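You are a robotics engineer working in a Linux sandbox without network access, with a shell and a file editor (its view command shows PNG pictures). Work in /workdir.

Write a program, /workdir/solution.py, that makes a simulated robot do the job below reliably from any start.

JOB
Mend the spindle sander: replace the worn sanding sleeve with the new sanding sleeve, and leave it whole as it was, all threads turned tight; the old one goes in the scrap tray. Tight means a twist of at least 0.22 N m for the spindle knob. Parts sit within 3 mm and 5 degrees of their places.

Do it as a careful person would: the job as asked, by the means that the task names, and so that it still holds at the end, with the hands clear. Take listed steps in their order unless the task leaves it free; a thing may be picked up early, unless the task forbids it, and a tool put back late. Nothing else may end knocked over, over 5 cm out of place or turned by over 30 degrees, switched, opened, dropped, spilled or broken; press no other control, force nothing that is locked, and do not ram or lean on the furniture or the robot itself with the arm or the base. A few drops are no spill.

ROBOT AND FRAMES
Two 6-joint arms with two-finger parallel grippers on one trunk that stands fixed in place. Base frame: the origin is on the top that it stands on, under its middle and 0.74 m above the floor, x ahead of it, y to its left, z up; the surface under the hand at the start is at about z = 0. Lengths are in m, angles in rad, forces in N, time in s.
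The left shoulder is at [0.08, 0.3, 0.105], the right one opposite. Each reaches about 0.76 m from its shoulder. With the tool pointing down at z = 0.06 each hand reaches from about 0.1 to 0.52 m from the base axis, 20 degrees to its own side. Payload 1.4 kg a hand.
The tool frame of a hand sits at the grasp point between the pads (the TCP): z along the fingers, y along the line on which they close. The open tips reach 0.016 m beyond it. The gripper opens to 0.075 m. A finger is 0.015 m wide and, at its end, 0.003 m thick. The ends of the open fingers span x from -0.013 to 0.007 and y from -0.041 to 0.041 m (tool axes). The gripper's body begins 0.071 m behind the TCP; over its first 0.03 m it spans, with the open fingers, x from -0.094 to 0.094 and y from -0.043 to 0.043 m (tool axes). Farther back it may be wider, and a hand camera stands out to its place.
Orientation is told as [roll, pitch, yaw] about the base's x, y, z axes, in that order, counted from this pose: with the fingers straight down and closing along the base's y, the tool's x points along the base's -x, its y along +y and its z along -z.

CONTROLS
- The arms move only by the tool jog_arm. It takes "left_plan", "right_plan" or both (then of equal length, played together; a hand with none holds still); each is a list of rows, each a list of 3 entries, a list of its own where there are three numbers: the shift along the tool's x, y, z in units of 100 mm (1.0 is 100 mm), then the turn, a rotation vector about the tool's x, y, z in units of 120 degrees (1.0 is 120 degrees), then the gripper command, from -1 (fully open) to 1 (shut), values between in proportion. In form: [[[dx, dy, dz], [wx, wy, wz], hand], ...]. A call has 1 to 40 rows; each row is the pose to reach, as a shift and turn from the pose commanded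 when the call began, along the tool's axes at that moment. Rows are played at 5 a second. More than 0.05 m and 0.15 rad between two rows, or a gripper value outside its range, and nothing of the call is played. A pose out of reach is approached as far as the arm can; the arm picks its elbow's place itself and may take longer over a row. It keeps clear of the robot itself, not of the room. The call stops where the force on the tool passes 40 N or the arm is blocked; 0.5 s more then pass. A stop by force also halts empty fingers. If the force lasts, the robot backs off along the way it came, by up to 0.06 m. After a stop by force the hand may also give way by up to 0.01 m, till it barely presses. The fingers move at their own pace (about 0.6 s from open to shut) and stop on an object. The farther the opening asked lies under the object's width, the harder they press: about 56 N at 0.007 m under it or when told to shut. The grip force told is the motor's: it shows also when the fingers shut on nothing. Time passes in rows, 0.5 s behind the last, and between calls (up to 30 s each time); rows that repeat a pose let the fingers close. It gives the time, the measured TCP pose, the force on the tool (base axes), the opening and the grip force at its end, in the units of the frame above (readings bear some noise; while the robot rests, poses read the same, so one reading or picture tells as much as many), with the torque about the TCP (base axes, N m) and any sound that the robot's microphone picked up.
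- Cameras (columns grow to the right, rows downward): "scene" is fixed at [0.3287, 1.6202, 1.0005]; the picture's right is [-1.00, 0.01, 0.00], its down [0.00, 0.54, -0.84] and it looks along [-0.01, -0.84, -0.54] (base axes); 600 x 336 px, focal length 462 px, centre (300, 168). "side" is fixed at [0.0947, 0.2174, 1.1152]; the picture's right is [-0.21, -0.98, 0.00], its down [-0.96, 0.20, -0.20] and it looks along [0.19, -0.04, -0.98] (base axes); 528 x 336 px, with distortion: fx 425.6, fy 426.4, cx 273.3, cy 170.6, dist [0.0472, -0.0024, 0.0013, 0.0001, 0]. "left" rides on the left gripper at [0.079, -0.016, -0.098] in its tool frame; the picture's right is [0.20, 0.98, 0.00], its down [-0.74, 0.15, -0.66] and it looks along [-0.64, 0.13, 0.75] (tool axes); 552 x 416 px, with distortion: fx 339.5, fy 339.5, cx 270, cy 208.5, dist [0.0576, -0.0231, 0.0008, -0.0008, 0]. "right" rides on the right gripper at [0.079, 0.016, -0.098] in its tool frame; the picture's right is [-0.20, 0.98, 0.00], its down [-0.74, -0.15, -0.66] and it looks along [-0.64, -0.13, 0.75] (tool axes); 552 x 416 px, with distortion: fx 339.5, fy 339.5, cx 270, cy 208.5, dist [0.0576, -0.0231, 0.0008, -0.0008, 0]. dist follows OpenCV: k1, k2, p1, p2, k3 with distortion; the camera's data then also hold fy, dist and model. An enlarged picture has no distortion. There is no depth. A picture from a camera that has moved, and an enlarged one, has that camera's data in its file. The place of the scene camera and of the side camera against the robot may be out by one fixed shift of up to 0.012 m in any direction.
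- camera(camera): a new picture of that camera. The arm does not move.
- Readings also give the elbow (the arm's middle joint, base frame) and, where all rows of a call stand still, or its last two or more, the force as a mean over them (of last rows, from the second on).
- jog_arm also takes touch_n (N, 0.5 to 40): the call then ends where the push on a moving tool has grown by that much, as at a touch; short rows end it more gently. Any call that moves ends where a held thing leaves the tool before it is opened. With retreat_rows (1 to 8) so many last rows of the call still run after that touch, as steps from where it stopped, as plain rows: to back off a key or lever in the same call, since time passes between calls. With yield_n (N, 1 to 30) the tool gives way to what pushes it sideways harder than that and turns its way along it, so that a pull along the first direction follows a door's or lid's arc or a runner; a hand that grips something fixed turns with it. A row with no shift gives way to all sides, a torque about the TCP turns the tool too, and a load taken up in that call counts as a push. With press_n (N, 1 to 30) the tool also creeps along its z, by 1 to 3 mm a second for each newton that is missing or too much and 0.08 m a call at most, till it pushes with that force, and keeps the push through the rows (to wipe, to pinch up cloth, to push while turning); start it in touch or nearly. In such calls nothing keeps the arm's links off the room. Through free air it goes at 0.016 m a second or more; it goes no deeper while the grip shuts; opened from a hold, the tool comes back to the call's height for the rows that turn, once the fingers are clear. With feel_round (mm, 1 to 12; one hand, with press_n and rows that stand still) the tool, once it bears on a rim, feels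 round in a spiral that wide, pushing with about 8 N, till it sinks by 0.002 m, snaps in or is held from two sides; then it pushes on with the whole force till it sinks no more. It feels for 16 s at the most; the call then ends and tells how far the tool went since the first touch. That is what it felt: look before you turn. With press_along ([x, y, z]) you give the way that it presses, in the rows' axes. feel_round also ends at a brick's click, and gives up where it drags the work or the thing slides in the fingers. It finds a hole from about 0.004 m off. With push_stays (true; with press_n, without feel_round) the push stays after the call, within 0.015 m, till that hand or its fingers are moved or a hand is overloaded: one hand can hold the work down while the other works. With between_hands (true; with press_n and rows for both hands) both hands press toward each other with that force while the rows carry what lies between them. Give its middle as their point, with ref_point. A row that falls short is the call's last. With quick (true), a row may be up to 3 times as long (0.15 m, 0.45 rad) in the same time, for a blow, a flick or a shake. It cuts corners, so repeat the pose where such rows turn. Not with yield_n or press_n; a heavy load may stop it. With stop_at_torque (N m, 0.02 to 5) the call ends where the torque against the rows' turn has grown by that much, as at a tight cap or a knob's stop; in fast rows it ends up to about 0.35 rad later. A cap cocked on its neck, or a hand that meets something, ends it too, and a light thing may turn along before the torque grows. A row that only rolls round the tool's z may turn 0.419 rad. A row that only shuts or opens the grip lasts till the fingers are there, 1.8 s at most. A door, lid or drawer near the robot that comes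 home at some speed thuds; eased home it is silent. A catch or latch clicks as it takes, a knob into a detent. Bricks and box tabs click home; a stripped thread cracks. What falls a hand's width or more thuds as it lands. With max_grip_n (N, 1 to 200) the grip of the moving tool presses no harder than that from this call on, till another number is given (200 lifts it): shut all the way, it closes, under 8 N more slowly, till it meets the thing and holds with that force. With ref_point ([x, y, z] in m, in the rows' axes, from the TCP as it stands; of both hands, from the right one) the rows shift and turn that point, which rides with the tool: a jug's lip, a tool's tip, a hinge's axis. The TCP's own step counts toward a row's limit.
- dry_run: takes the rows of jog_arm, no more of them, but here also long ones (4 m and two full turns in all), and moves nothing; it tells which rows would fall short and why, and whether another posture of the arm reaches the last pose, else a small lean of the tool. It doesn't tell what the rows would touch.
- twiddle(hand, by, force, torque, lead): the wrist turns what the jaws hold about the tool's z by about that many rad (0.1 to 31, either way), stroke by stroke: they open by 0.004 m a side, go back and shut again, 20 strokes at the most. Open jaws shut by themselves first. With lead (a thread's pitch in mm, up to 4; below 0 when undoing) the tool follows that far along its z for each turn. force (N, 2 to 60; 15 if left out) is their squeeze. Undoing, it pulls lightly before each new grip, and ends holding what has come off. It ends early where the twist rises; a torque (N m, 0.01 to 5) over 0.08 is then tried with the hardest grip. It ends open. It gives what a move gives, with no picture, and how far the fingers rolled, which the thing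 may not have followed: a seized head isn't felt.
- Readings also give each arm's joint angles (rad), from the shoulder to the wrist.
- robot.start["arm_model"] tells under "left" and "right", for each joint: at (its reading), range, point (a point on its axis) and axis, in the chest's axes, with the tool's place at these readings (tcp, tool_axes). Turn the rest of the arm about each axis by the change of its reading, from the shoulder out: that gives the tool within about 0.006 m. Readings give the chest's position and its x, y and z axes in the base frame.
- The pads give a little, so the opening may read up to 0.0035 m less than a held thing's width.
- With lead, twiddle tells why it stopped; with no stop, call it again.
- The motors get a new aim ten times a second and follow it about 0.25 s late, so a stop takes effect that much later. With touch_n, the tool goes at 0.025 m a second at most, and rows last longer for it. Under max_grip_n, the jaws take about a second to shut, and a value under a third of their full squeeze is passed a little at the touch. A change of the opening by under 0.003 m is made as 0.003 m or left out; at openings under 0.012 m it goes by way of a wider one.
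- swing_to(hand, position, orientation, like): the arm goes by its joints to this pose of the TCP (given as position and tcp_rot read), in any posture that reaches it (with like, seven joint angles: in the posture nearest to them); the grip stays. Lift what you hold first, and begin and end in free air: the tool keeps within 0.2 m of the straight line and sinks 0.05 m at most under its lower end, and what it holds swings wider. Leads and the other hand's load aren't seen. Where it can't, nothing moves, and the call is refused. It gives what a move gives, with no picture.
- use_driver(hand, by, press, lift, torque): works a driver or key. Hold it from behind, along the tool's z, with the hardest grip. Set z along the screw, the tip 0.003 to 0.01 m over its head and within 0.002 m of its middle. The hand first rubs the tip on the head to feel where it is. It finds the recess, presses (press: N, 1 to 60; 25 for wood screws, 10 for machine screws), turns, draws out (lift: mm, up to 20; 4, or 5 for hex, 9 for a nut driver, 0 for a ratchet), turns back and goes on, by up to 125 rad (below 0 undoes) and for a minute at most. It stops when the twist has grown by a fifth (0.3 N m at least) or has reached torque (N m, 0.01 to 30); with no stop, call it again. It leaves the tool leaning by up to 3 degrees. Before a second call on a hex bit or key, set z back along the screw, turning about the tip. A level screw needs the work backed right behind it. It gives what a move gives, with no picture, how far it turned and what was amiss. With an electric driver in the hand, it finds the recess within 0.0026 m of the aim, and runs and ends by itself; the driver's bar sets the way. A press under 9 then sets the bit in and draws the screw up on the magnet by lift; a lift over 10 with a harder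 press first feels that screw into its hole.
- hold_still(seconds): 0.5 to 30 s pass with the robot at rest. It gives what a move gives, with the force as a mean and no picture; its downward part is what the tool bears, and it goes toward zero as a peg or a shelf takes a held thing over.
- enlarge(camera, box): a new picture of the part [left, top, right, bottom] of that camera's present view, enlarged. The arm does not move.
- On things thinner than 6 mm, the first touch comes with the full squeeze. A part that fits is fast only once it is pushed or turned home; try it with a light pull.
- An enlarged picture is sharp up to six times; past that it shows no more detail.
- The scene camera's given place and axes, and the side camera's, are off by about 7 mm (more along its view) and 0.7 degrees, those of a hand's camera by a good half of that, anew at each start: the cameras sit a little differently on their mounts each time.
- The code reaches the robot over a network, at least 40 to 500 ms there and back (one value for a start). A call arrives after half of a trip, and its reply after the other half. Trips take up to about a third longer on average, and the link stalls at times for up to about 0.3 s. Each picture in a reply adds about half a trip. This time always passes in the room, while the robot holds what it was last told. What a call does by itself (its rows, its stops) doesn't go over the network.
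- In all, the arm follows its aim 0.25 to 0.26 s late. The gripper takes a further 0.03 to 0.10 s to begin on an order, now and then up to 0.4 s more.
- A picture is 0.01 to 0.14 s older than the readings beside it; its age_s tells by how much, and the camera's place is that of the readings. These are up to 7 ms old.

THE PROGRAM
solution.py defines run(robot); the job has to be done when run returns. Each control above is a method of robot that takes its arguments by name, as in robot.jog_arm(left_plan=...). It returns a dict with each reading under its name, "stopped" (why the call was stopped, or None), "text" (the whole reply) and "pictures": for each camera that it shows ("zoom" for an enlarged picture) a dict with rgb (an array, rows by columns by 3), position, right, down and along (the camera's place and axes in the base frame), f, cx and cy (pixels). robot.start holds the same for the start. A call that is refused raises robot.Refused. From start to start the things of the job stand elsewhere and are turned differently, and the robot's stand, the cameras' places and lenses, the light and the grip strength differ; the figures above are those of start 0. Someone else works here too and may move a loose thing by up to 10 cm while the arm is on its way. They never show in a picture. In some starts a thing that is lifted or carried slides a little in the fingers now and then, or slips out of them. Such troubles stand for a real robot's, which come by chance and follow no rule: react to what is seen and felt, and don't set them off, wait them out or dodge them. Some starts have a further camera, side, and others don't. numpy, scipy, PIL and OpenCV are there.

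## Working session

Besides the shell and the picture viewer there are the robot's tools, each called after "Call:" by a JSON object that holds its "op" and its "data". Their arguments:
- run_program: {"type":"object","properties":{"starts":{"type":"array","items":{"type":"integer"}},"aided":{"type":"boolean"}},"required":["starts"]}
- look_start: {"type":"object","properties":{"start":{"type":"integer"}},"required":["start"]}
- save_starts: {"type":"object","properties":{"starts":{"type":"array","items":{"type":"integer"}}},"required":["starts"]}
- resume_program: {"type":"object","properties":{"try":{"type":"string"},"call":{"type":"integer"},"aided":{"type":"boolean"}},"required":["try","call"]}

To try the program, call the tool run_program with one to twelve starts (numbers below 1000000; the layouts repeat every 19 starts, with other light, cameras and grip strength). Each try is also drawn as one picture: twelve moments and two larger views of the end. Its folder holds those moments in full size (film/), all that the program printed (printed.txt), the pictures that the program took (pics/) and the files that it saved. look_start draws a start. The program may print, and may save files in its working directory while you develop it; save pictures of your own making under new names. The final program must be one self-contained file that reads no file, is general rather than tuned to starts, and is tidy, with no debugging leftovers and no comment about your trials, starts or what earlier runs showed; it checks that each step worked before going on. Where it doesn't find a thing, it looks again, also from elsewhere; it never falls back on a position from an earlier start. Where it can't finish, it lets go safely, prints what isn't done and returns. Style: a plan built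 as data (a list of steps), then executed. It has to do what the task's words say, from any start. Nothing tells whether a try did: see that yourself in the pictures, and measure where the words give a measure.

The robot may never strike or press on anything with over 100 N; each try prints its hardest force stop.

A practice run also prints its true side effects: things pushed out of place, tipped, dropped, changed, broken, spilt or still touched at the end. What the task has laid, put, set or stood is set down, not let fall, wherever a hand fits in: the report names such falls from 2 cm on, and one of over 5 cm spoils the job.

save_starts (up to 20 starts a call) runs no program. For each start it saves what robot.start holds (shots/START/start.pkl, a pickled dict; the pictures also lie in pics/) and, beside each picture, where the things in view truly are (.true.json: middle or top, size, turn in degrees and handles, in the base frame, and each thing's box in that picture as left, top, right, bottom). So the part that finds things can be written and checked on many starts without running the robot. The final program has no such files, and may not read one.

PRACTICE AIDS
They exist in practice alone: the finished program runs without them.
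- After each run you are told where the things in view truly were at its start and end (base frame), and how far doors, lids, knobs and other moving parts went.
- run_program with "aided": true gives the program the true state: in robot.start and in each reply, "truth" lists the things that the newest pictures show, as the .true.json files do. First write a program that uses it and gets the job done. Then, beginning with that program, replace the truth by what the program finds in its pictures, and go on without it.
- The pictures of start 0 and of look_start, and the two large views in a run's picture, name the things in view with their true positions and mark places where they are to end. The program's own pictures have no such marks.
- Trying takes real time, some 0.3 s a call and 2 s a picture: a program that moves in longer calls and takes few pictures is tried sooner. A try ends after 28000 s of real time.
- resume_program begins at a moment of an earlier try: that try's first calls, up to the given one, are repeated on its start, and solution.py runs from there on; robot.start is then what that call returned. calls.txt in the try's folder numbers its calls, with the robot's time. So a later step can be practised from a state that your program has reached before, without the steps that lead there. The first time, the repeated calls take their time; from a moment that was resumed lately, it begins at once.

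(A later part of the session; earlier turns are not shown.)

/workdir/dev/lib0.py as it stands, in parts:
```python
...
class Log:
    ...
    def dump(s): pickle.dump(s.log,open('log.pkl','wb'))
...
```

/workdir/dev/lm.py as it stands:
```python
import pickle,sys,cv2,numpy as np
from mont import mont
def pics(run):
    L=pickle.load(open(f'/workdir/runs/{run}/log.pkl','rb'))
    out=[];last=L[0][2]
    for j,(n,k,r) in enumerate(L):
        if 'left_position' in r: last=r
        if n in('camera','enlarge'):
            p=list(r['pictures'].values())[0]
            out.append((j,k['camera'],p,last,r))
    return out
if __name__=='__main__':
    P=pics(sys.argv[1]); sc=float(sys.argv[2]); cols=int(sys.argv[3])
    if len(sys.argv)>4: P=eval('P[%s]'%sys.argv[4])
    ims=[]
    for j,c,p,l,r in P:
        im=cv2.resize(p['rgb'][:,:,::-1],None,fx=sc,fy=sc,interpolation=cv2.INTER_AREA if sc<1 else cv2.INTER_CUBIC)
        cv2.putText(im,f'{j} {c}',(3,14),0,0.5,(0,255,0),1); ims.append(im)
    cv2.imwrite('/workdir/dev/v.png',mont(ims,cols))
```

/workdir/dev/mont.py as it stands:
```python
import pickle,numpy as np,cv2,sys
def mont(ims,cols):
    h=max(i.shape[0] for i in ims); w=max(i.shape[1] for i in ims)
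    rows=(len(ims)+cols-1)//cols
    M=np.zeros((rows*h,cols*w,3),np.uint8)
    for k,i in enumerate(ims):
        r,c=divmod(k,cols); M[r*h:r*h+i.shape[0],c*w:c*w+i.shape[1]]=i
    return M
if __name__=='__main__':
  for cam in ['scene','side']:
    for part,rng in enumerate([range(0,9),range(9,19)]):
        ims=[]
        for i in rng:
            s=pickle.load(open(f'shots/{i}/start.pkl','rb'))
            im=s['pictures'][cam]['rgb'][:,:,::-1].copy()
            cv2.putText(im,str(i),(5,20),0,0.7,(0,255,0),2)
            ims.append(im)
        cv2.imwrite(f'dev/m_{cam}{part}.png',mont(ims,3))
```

View /workdir/dev/v.png

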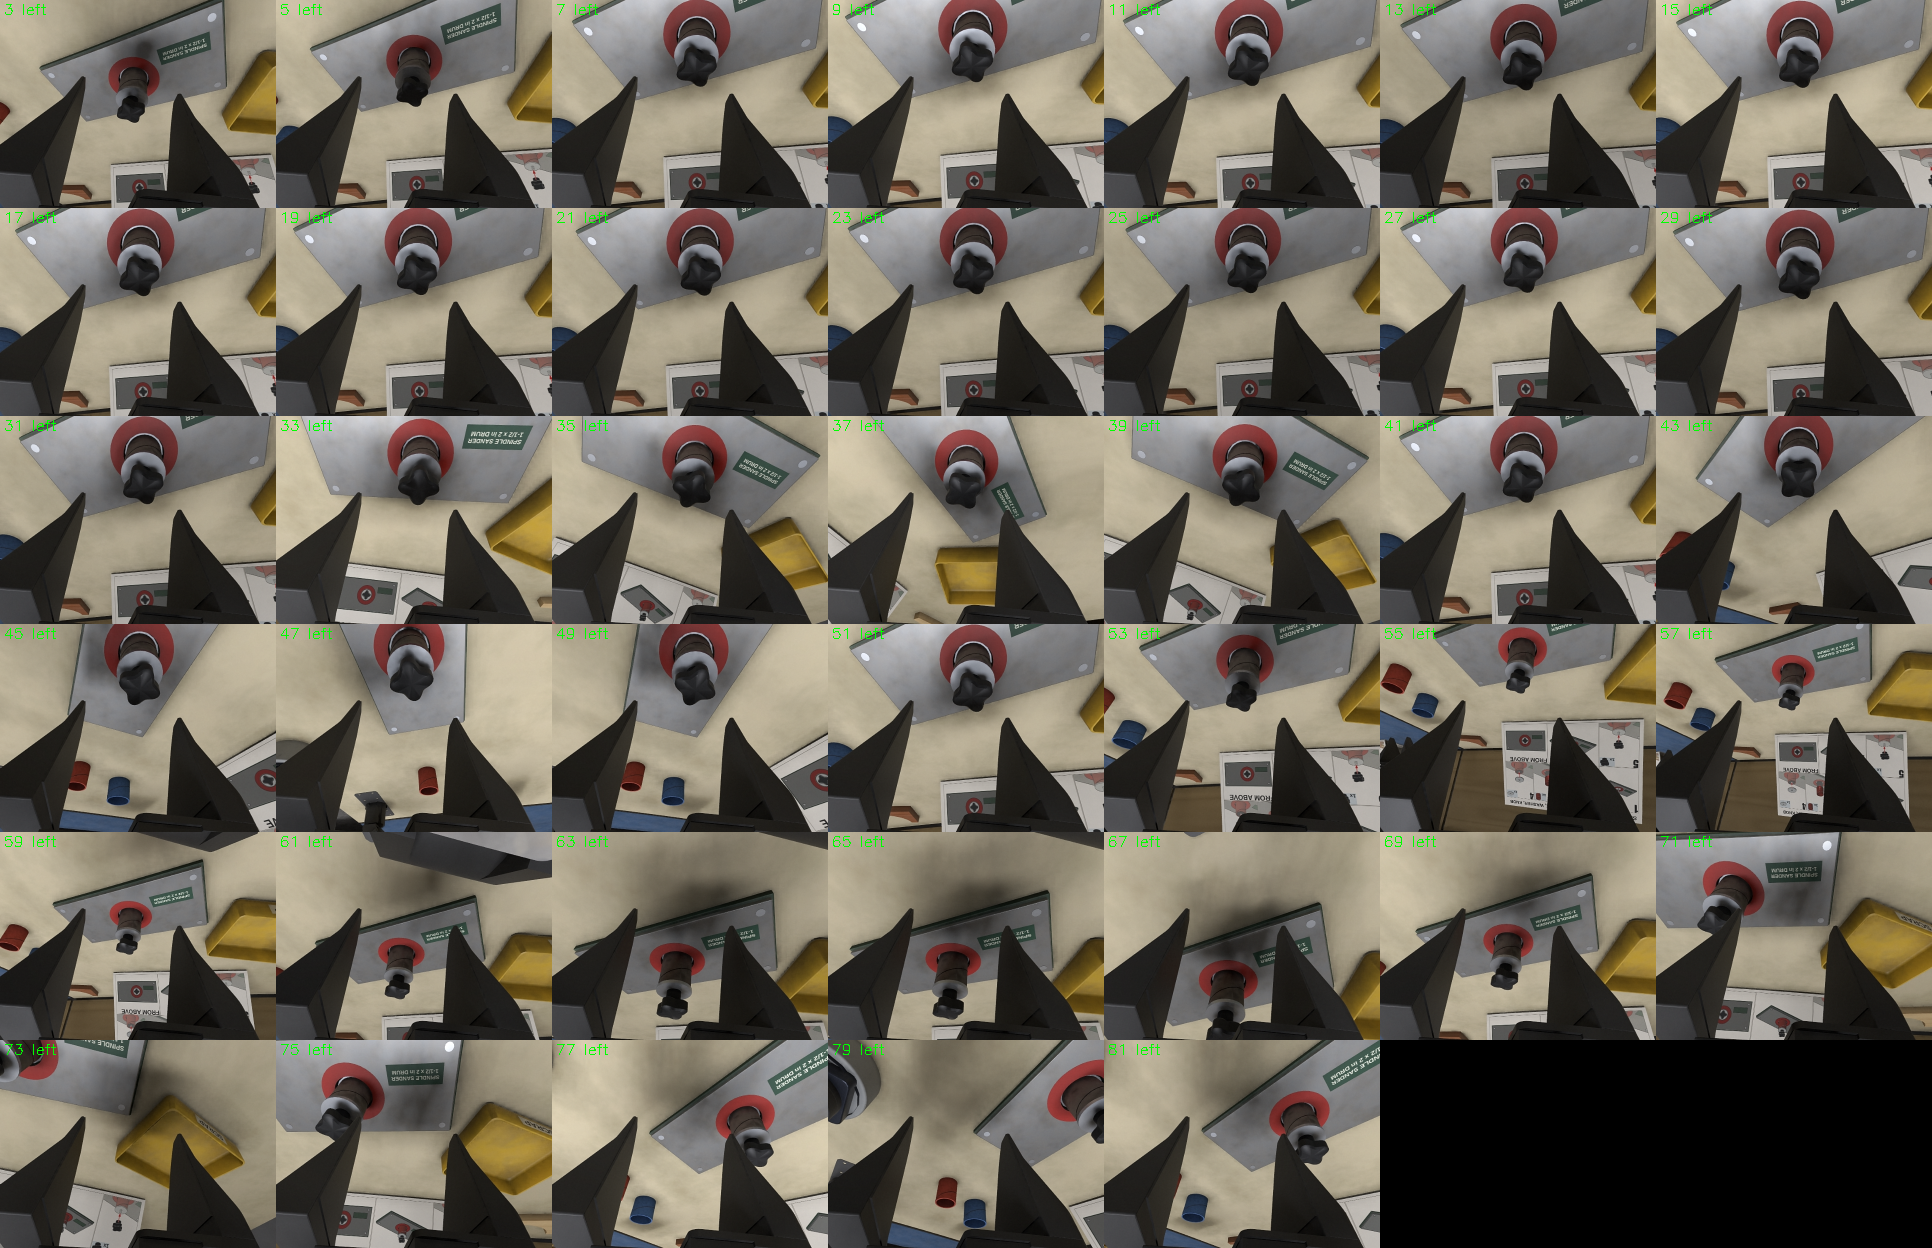

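```bash
cd /workdir; cat > dev/t.py <<'E'
from lm import *
P=pics('004_start7'); Q=pics('004_start6')
ims=[cv2.resize(p[2]['rgb'][:260,:,::-1],None,fx=1.7,fy=1.7,interpolation=cv2.INTER_CUBIC) for p in (P[0],P[16],P[30],Q[0],Q[2],Q[30])]
cv2.imwrite('/workdir/dev/v.png',mont(ims,2))
E
cd dev; python3 t.py
```

```text
(no output)
```

View /workdir/dev/v.png

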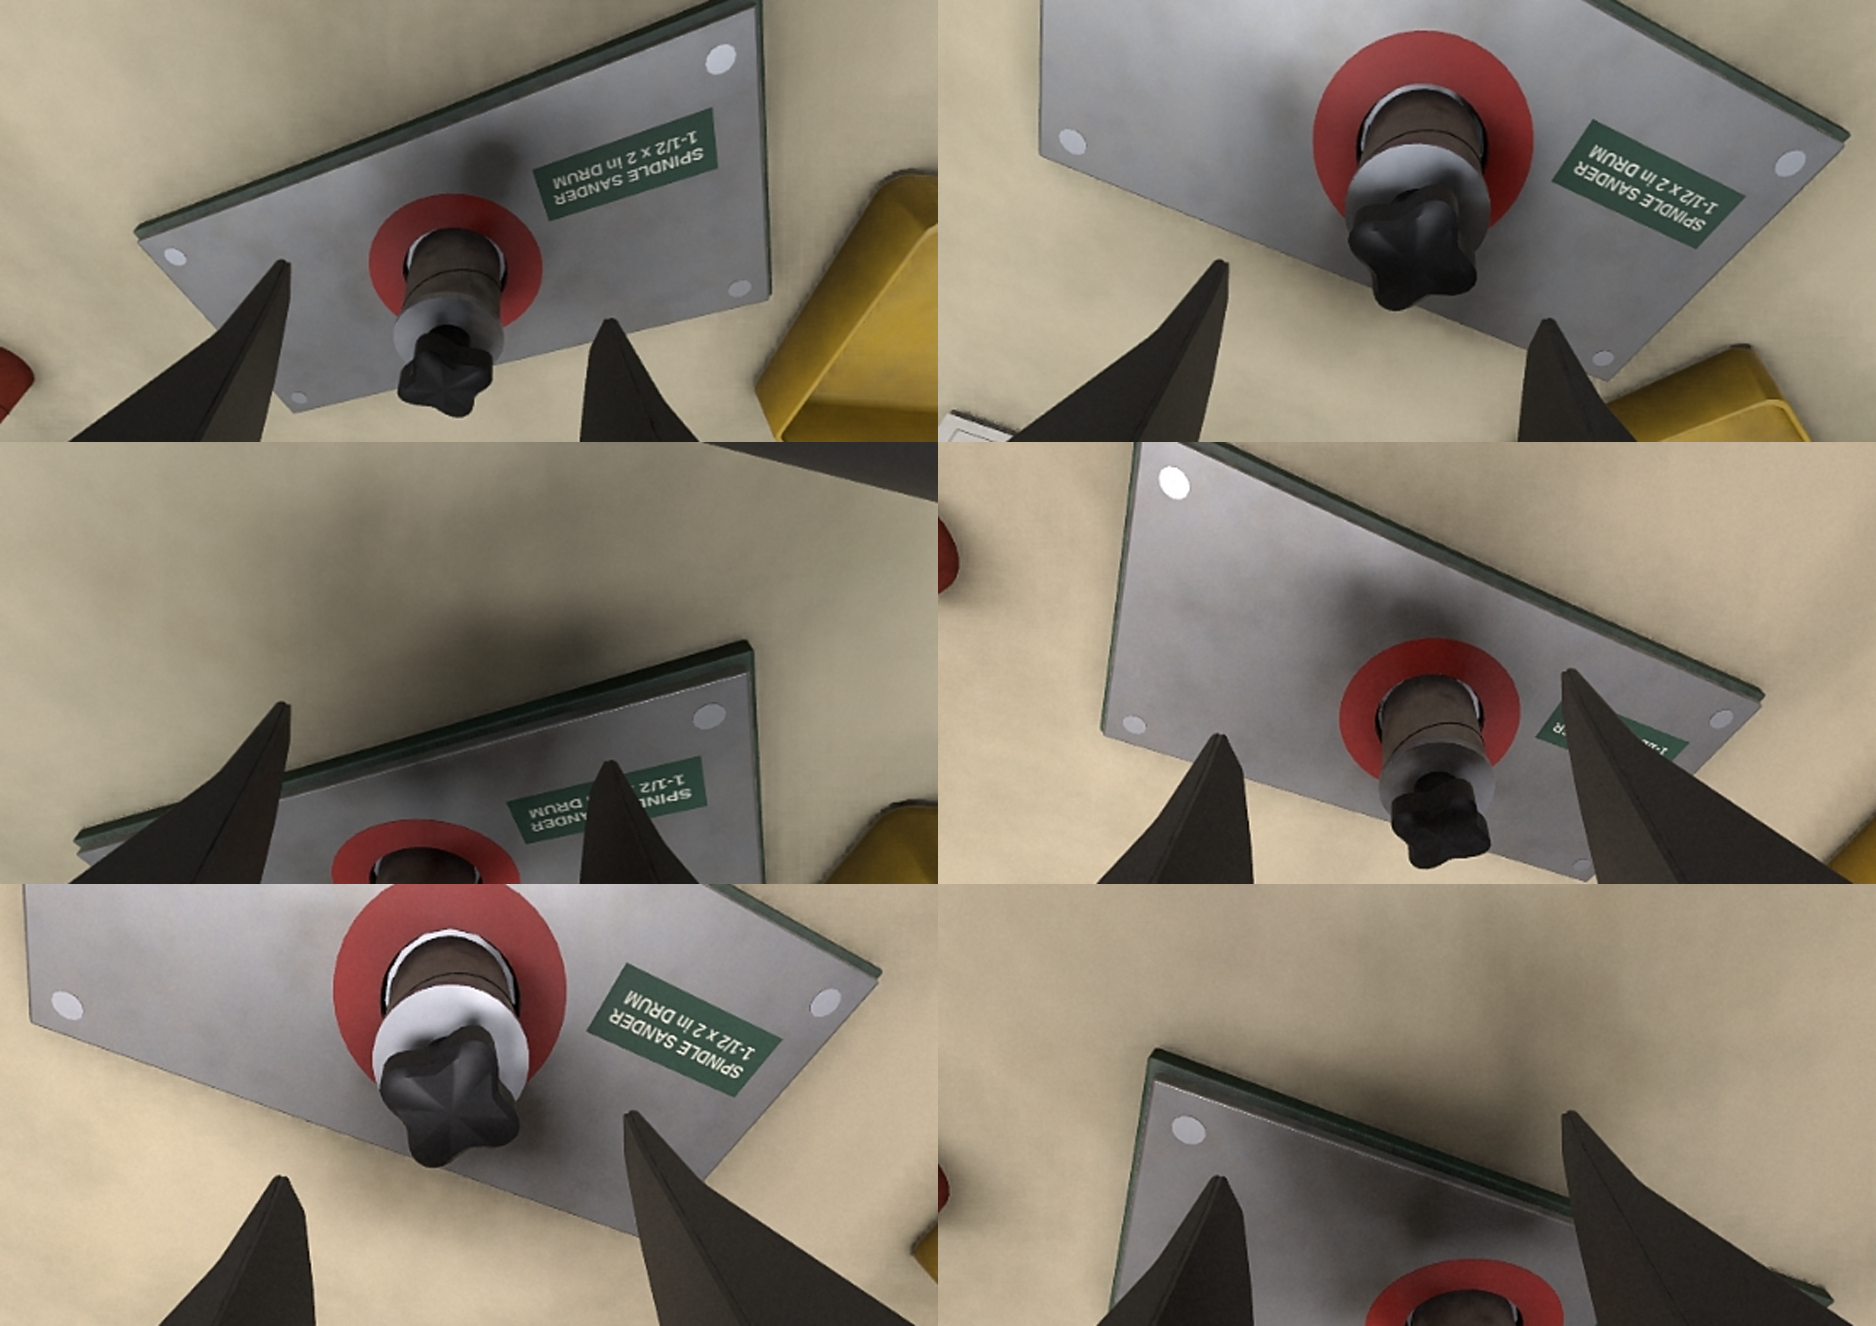

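```bash
cd /workdir/dev; cat > vis.py <<'E'
import numpy as np, cv2
from scipy.spatial.transform import Rotation as Rot
from scipy.optimize import least_squares
np.set_printoptions(precision=4,suppress=True,linewidth=200)
R0=np.diag([-1.,1,-1])
def rot(r): return Rot.from_euler('xyz',r).as_matrix()@R0
def rv(v): return Rot.from_rotvec(v).as_matrix()
def vr(R): return Rot.from_matrix(R).as_rotvec()
class View:
    def __init__(s,c):
        s.rgb=c['rgb']; s.img=c['rgb'].astype(np.float32); s.p=np.array(c['position'],float)
        U,_,V=np.linalg.svd(np.c_[c['right'],c['down'],c['along']]); s.R=U@V
        s.f=np.array([c['f'],c.get('fy',c['f'])]); s.c=np.array([c['cx'],c['cy']])-0.5; s.dist=np.array(c.get('dist',np.zeros(5)),float)
    def moved(s,x):
        import copy
        o=copy.copy(s); o.p=s.p+x[:3]; o.R=rv(x[3:6])@s.R; return o
    def px(s,P):
        d=(np.asarray(P)-s.p)@s.R; z=np.maximum(d[...,2],1e-3); x=np.clip(d[...,0]/z,-1.6,1.6); y=np.clip(d[...,1]/z,-1.6,1.6)
        k1,k2,p1,p2,k3=s.dist; r2=np.minimum(x*x+y*y,1.5); k=1+k1*r2+k2*r2**2+k3*r2**3
        return np.stack([x*k+2*p1*x*y+p2*(r2+2*x*x),y*k+p1*(r2+2*y*y)+2*p2*x*y],-1)*s.f+s.c
    def ray(s,uv):
        K=np.array([[s.f[0],0,s.c[0]],[0,s.f[1],s.c[1]],[0,0,1]])
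        n=cv2.undistortPoints(np.asarray(uv,float).reshape(-1,1,2),K,s.dist).reshape(-1,2)
        return np.c_[n,np.ones(len(n))]@s.R.T
    def onz(s,uv,z):
        d=s.ray(uv); return s.p+d*((z-s.p[2])/d[:,2])[:,None]
    def at(s,uv,img=None):
        uv=uv.astype(np.float32)
        return cv2.remap(s.img if img is None else img,uv[...,0],uv[...,1],cv2.INTER_LINEAR,borderMode=cv2.BORDER_CONSTANT,borderValue=(np.nan,)*3)
RED=np.array([1,-1,0.]); GREEN=np.array([-0.6,0.3,-0.2])*1.0; LUM=np.ones(3)/3; BLUE=np.array([-0.5,-0.5,1.])
def circle(c,r,n,ch):
    a=np.arange(n)*2*np.pi/n; O=np.c_[np.cos(a),np.sin(a),0*a]
    return np.array(c)+r*O,np.c_[-O[:,1],O[:,0],0*a],O,np.tile(ch,(n,1))
def seg(a,b,o,n,ch):
    a,b=np.array(a,float),np.array(b,float); t=(np.arange(n)+1)/(n+1)
    return a+t[:,None]*(b-a),np.tile((b-a)/np.linalg.norm(b-a),(n,1)),np.tile(np.array(o,float),(n,1)),np.tile(ch,(n,1))
def rectl(x0,x1,y0,y1,z,nx,ny,chf):
    return [seg((x0,y0,z),(x0,y1,z),(-1,0,0),ny,chf((x0,y0,z),(-1,0,0))),seg((x1,y0,z),(x1,y1,z),(1,0,0),ny,chf((x1,y0,z),(1,0,0))),
            seg((x0,y0,z),(x1,y0,z),(0,-1,0),nx,chf((x0,y0,z),(0,-1,0))),seg((x0,y1,z),(x1,y1,z),(0,1,0),nx,chf((x0,y1,z),(0,1,0)))]
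def cat(L): return [np.concatenate(x) for x in zip(*L)]
def find_edges(v,P,T,O,C,reach,thr=3):
    u=v.px(P); t=v.px(P+1e-4*T)-u; n=np.c_[-t[:,1],t[:,0]]; n/=np.linalg.norm(n,axis=1)[:,None]+1e-12
    n*=np.sign(np.sum(n*(v.px(P+1e-4*O)-u),1))[:,None]; t=np.c_[-n[:,1],n[:,0]]
    s=np.arange(-reach-2,reach+2.01,0.5)
    prof=sum(v.at(u[:,None]+s[None,:,None]*n[:,None]+k*t[:,None]) for k in (-1,0,1))/3
    ch=np.einsum('nsk,nk->ns',prof,C); g=ch[:,:-4]-ch[:,4:]; s=s[2:-2]
    ok=np.isfinite(g[:,len(s)//2]); g=np.nan_to_num(g)
    j=np.argmax((g*np.exp(-0.5*(s/(reach*1.0))**2))[:,1:-1],1)+1; i=np.arange(len(j))
    for _ in range(2):
        j=np.clip(j+(g[i,j+1]>g[i,j])-1*(g[i,j-1]>g[i,j]),1,len(s)-2)
    a,b,c=g[i,j-1],g[i,j],g[i,j+1]
    d=s[j]+0.25*np.clip((a-c)/np.minimum(a-2*b+c,-1e-6),-1,1)
    ok&=(b>thr)&(b>=a)&(b>=c)
    return u+d[:,None]*n,n,ok,b
G0=dict(R=0.041,hx=0.065,hy=0.135,sx=0.053,sy=0.123,sr=0.005,lx0=-0.037,lx1=-0.012,ly0=0.05,ly1=0.119)
ZP=0.012
def plate(g,cam):
    z=ZP
    def side(p,o): return LUM*0.5 if (cam-np.array(p))@np.array(o)>0.01 else BLUE
    L=[circle((0,0,z),g['R'],72,RED)]
    L+=rectl(g['lx0'],g['lx1'],g['ly0'],g['ly1'],z,6,14,lambda p,o:np.array([-1.,0.5,0]))
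    L+=rectl(-g['hx'],g['hx'],-g['hy'],g['hy'],z,24,48,side)
    for a in(-1,1):
        for b in(-1,1): L.append(circle((a*g['sx'],b*g['sy'],z),g['sr'],12,LUM))
    return cat(L)
def ring_shift(v):
    xs=np.arange(-0.11,0.11,0.002); X,Y=np.meshgrid(xs,xs,indexing='ij')
    im=np.nan_to_num(v.at(v.px(np.stack([X,Y,0*X+ZP],-1))))
    red=((im[...,0]-im[...,1])/(im.sum(-1)+10)>0.2).astype(np.float32)
    k=np.hypot(*np.meshgrid(*[np.arange(-26,27)*0.002]*2)); K=((k>0.027)&(k<0.041))*1.0-((k>0.042)&(k<0.05))
    sc=cv2.filter2D(red,-1,K.astype(np.float32),borderType=cv2.BORDER_CONSTANT); i=np.unravel_index(sc.argmax(),sc.shape)
    return np.array([X[i],Y[i],ZP])
def fit_plate(v,g=G0,coarse=True):
    if coarse:
        c=ring_shift(v); a=c-v.p; b=np.array([0,0,ZP])-v.p; w=np.cross(a,b)/np.linalg.norm(a)/np.linalg.norm(b)
        v=v.moved(np.r_[0,0,0,w])
    x=np.zeros(6); sig=np.array([.02]*3+[.08]*3)
    M=plate(g,v.p)
    for reach in (20,14,9,6,4,3):
        q,n,ok,b=find_edges(v.moved(x),*M,reach)
        f=lambda x:np.r_[np.sum((v.moved(x).px(M[0][ok])-q[ok])*n[ok],1),x/sig*reach/6]
        r=least_squares(f,x,loss='cauchy',f_scale=reach/8,x_scale=sig,max_nfev=15); x=r.x
    res=r.fun[:-6]
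    return v.moved(x),(q,n,ok,res)
def draw(v,P,q=None,ok=None,sc=2):
    im=cv2.resize(v.rgb[:,:,::-1],None,fx=sc,fy=sc,interpolation=cv2.INTER_CUBIC)
    for u in v.px(P): cv2.circle(im,tuple(np.round(((u+0.5)*sc-0.5)*16).astype(int)),16,(0,255,0),-1,cv2.LINE_AA,4)
    if q is not None:
        for u in q[ok]: cv2.circle(im,tuple(np.round(((u+0.5)*sc-0.5)*16).astype(int)),14,(255,0,255),-1,cv2.LINE_AA,4)
    return im
E
cat > ba.py <<'E'
from vis import *; from lm import *
import sys
D=[]
for run,S in (('004_start8',(0.27,-0.035,0)),('004_start7',(0.27,0.165,0)),('004_start6',(0.27,-0.135,0))):
    for j,c,p,l,r in pics(run):
        v=View(p); v.p=v.p-S; D.append([run,j,c,v,l,np.array(S)])
g=dict(G0); keys=[k for k in g if k!='hy']
for it in range(3):
    out=[]
    for d in D:
        v,(q,n,ok,res)=fit_plate(d[3] if it==0 else d[6],g,it==0); d[6:]=[v,q,n,ok,res]
    good=[d for d in D if (abs(d[10])<0.7).sum()>110][::2]
    print(len(good),len(D))
    from scipy.sparse import lil_matrix
    def F(x):
        gg=dict(g); gg.update(zip(keys,x[:len(keys)])); P=plate(gg,np.zeros(3))[0]
        return np.concatenate([np.sum((d[6].moved(x[len(keys)+6*i:len(keys)+6*i+6]).px(P[d[9]])-d[7][d[9]])*d[8][d[9]],1) for i,d in enumerate(good)])
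    x0=np.r_[[g[k] for k in keys],np.zeros(6*len(good))]
    N=[d[9].sum() for d in good]; Sp=lil_matrix((sum(N),len(x0))); Sp[:,:len(keys)]=1; o=0
    for i,n in enumerate(N): Sp[o:o+n,len(keys)+6*i:len(keys)+6*i+6]=1; o+=n
    r=least_squares(F,x0,jac_sparsity=Sp,loss='cauchy',f_scale=0.4,x_scale='jac',max_nfev=25)
    g.update(zip(keys,r.x)); print({k:round(float(v),5) for k,v in g.items()},np.median(abs(r.fun)))
pickle.dump((g,D),open('ba.pkl','wb'))
cv2.imwrite('v.png',mont([draw(d[6],plate(g,d[6].p)[0],d[7],d[9],1.1) for d in D[::14]],3))
E
time python3 ba.py
```

```text
55 120
{'R': 0.04115, 'hx': 0.06515, 'hy': 0.135, 'sx': 0.05325, 'sy': 0.12317, 'sr': 0.00474, 'lx0': -0.0371, 'lx1': -0.01161, 'ly0': 0.04951, 'ly1': 0.11892} 0.23377122448294396
56 120
{'R': 0.04127, 'hx': 0.06529, 'hy': 0.135, 'sx': 0.05335, 'sy': 0.12323, 'sr': 0.00473, 'lx0': -0.03719, 'lx1': -0.01161, 'ly0': 0.04954, 'ly1': 0.11901} 0.20178307987775043
55 120
{'R': 0.04136, 'hx': 0.06542, 'hy': 0.135, 'sx': 0.05342, 'sy': 0.12327, 'sr': 0.00474, 'lx0': -0.03728, 'lx1': -0.01166, 'ly0': 0.0496, 'ly1': 0.11906} 0.1891161673903589
real	0m21.648s
user	0m26.153s
sys	0m1.229s
```

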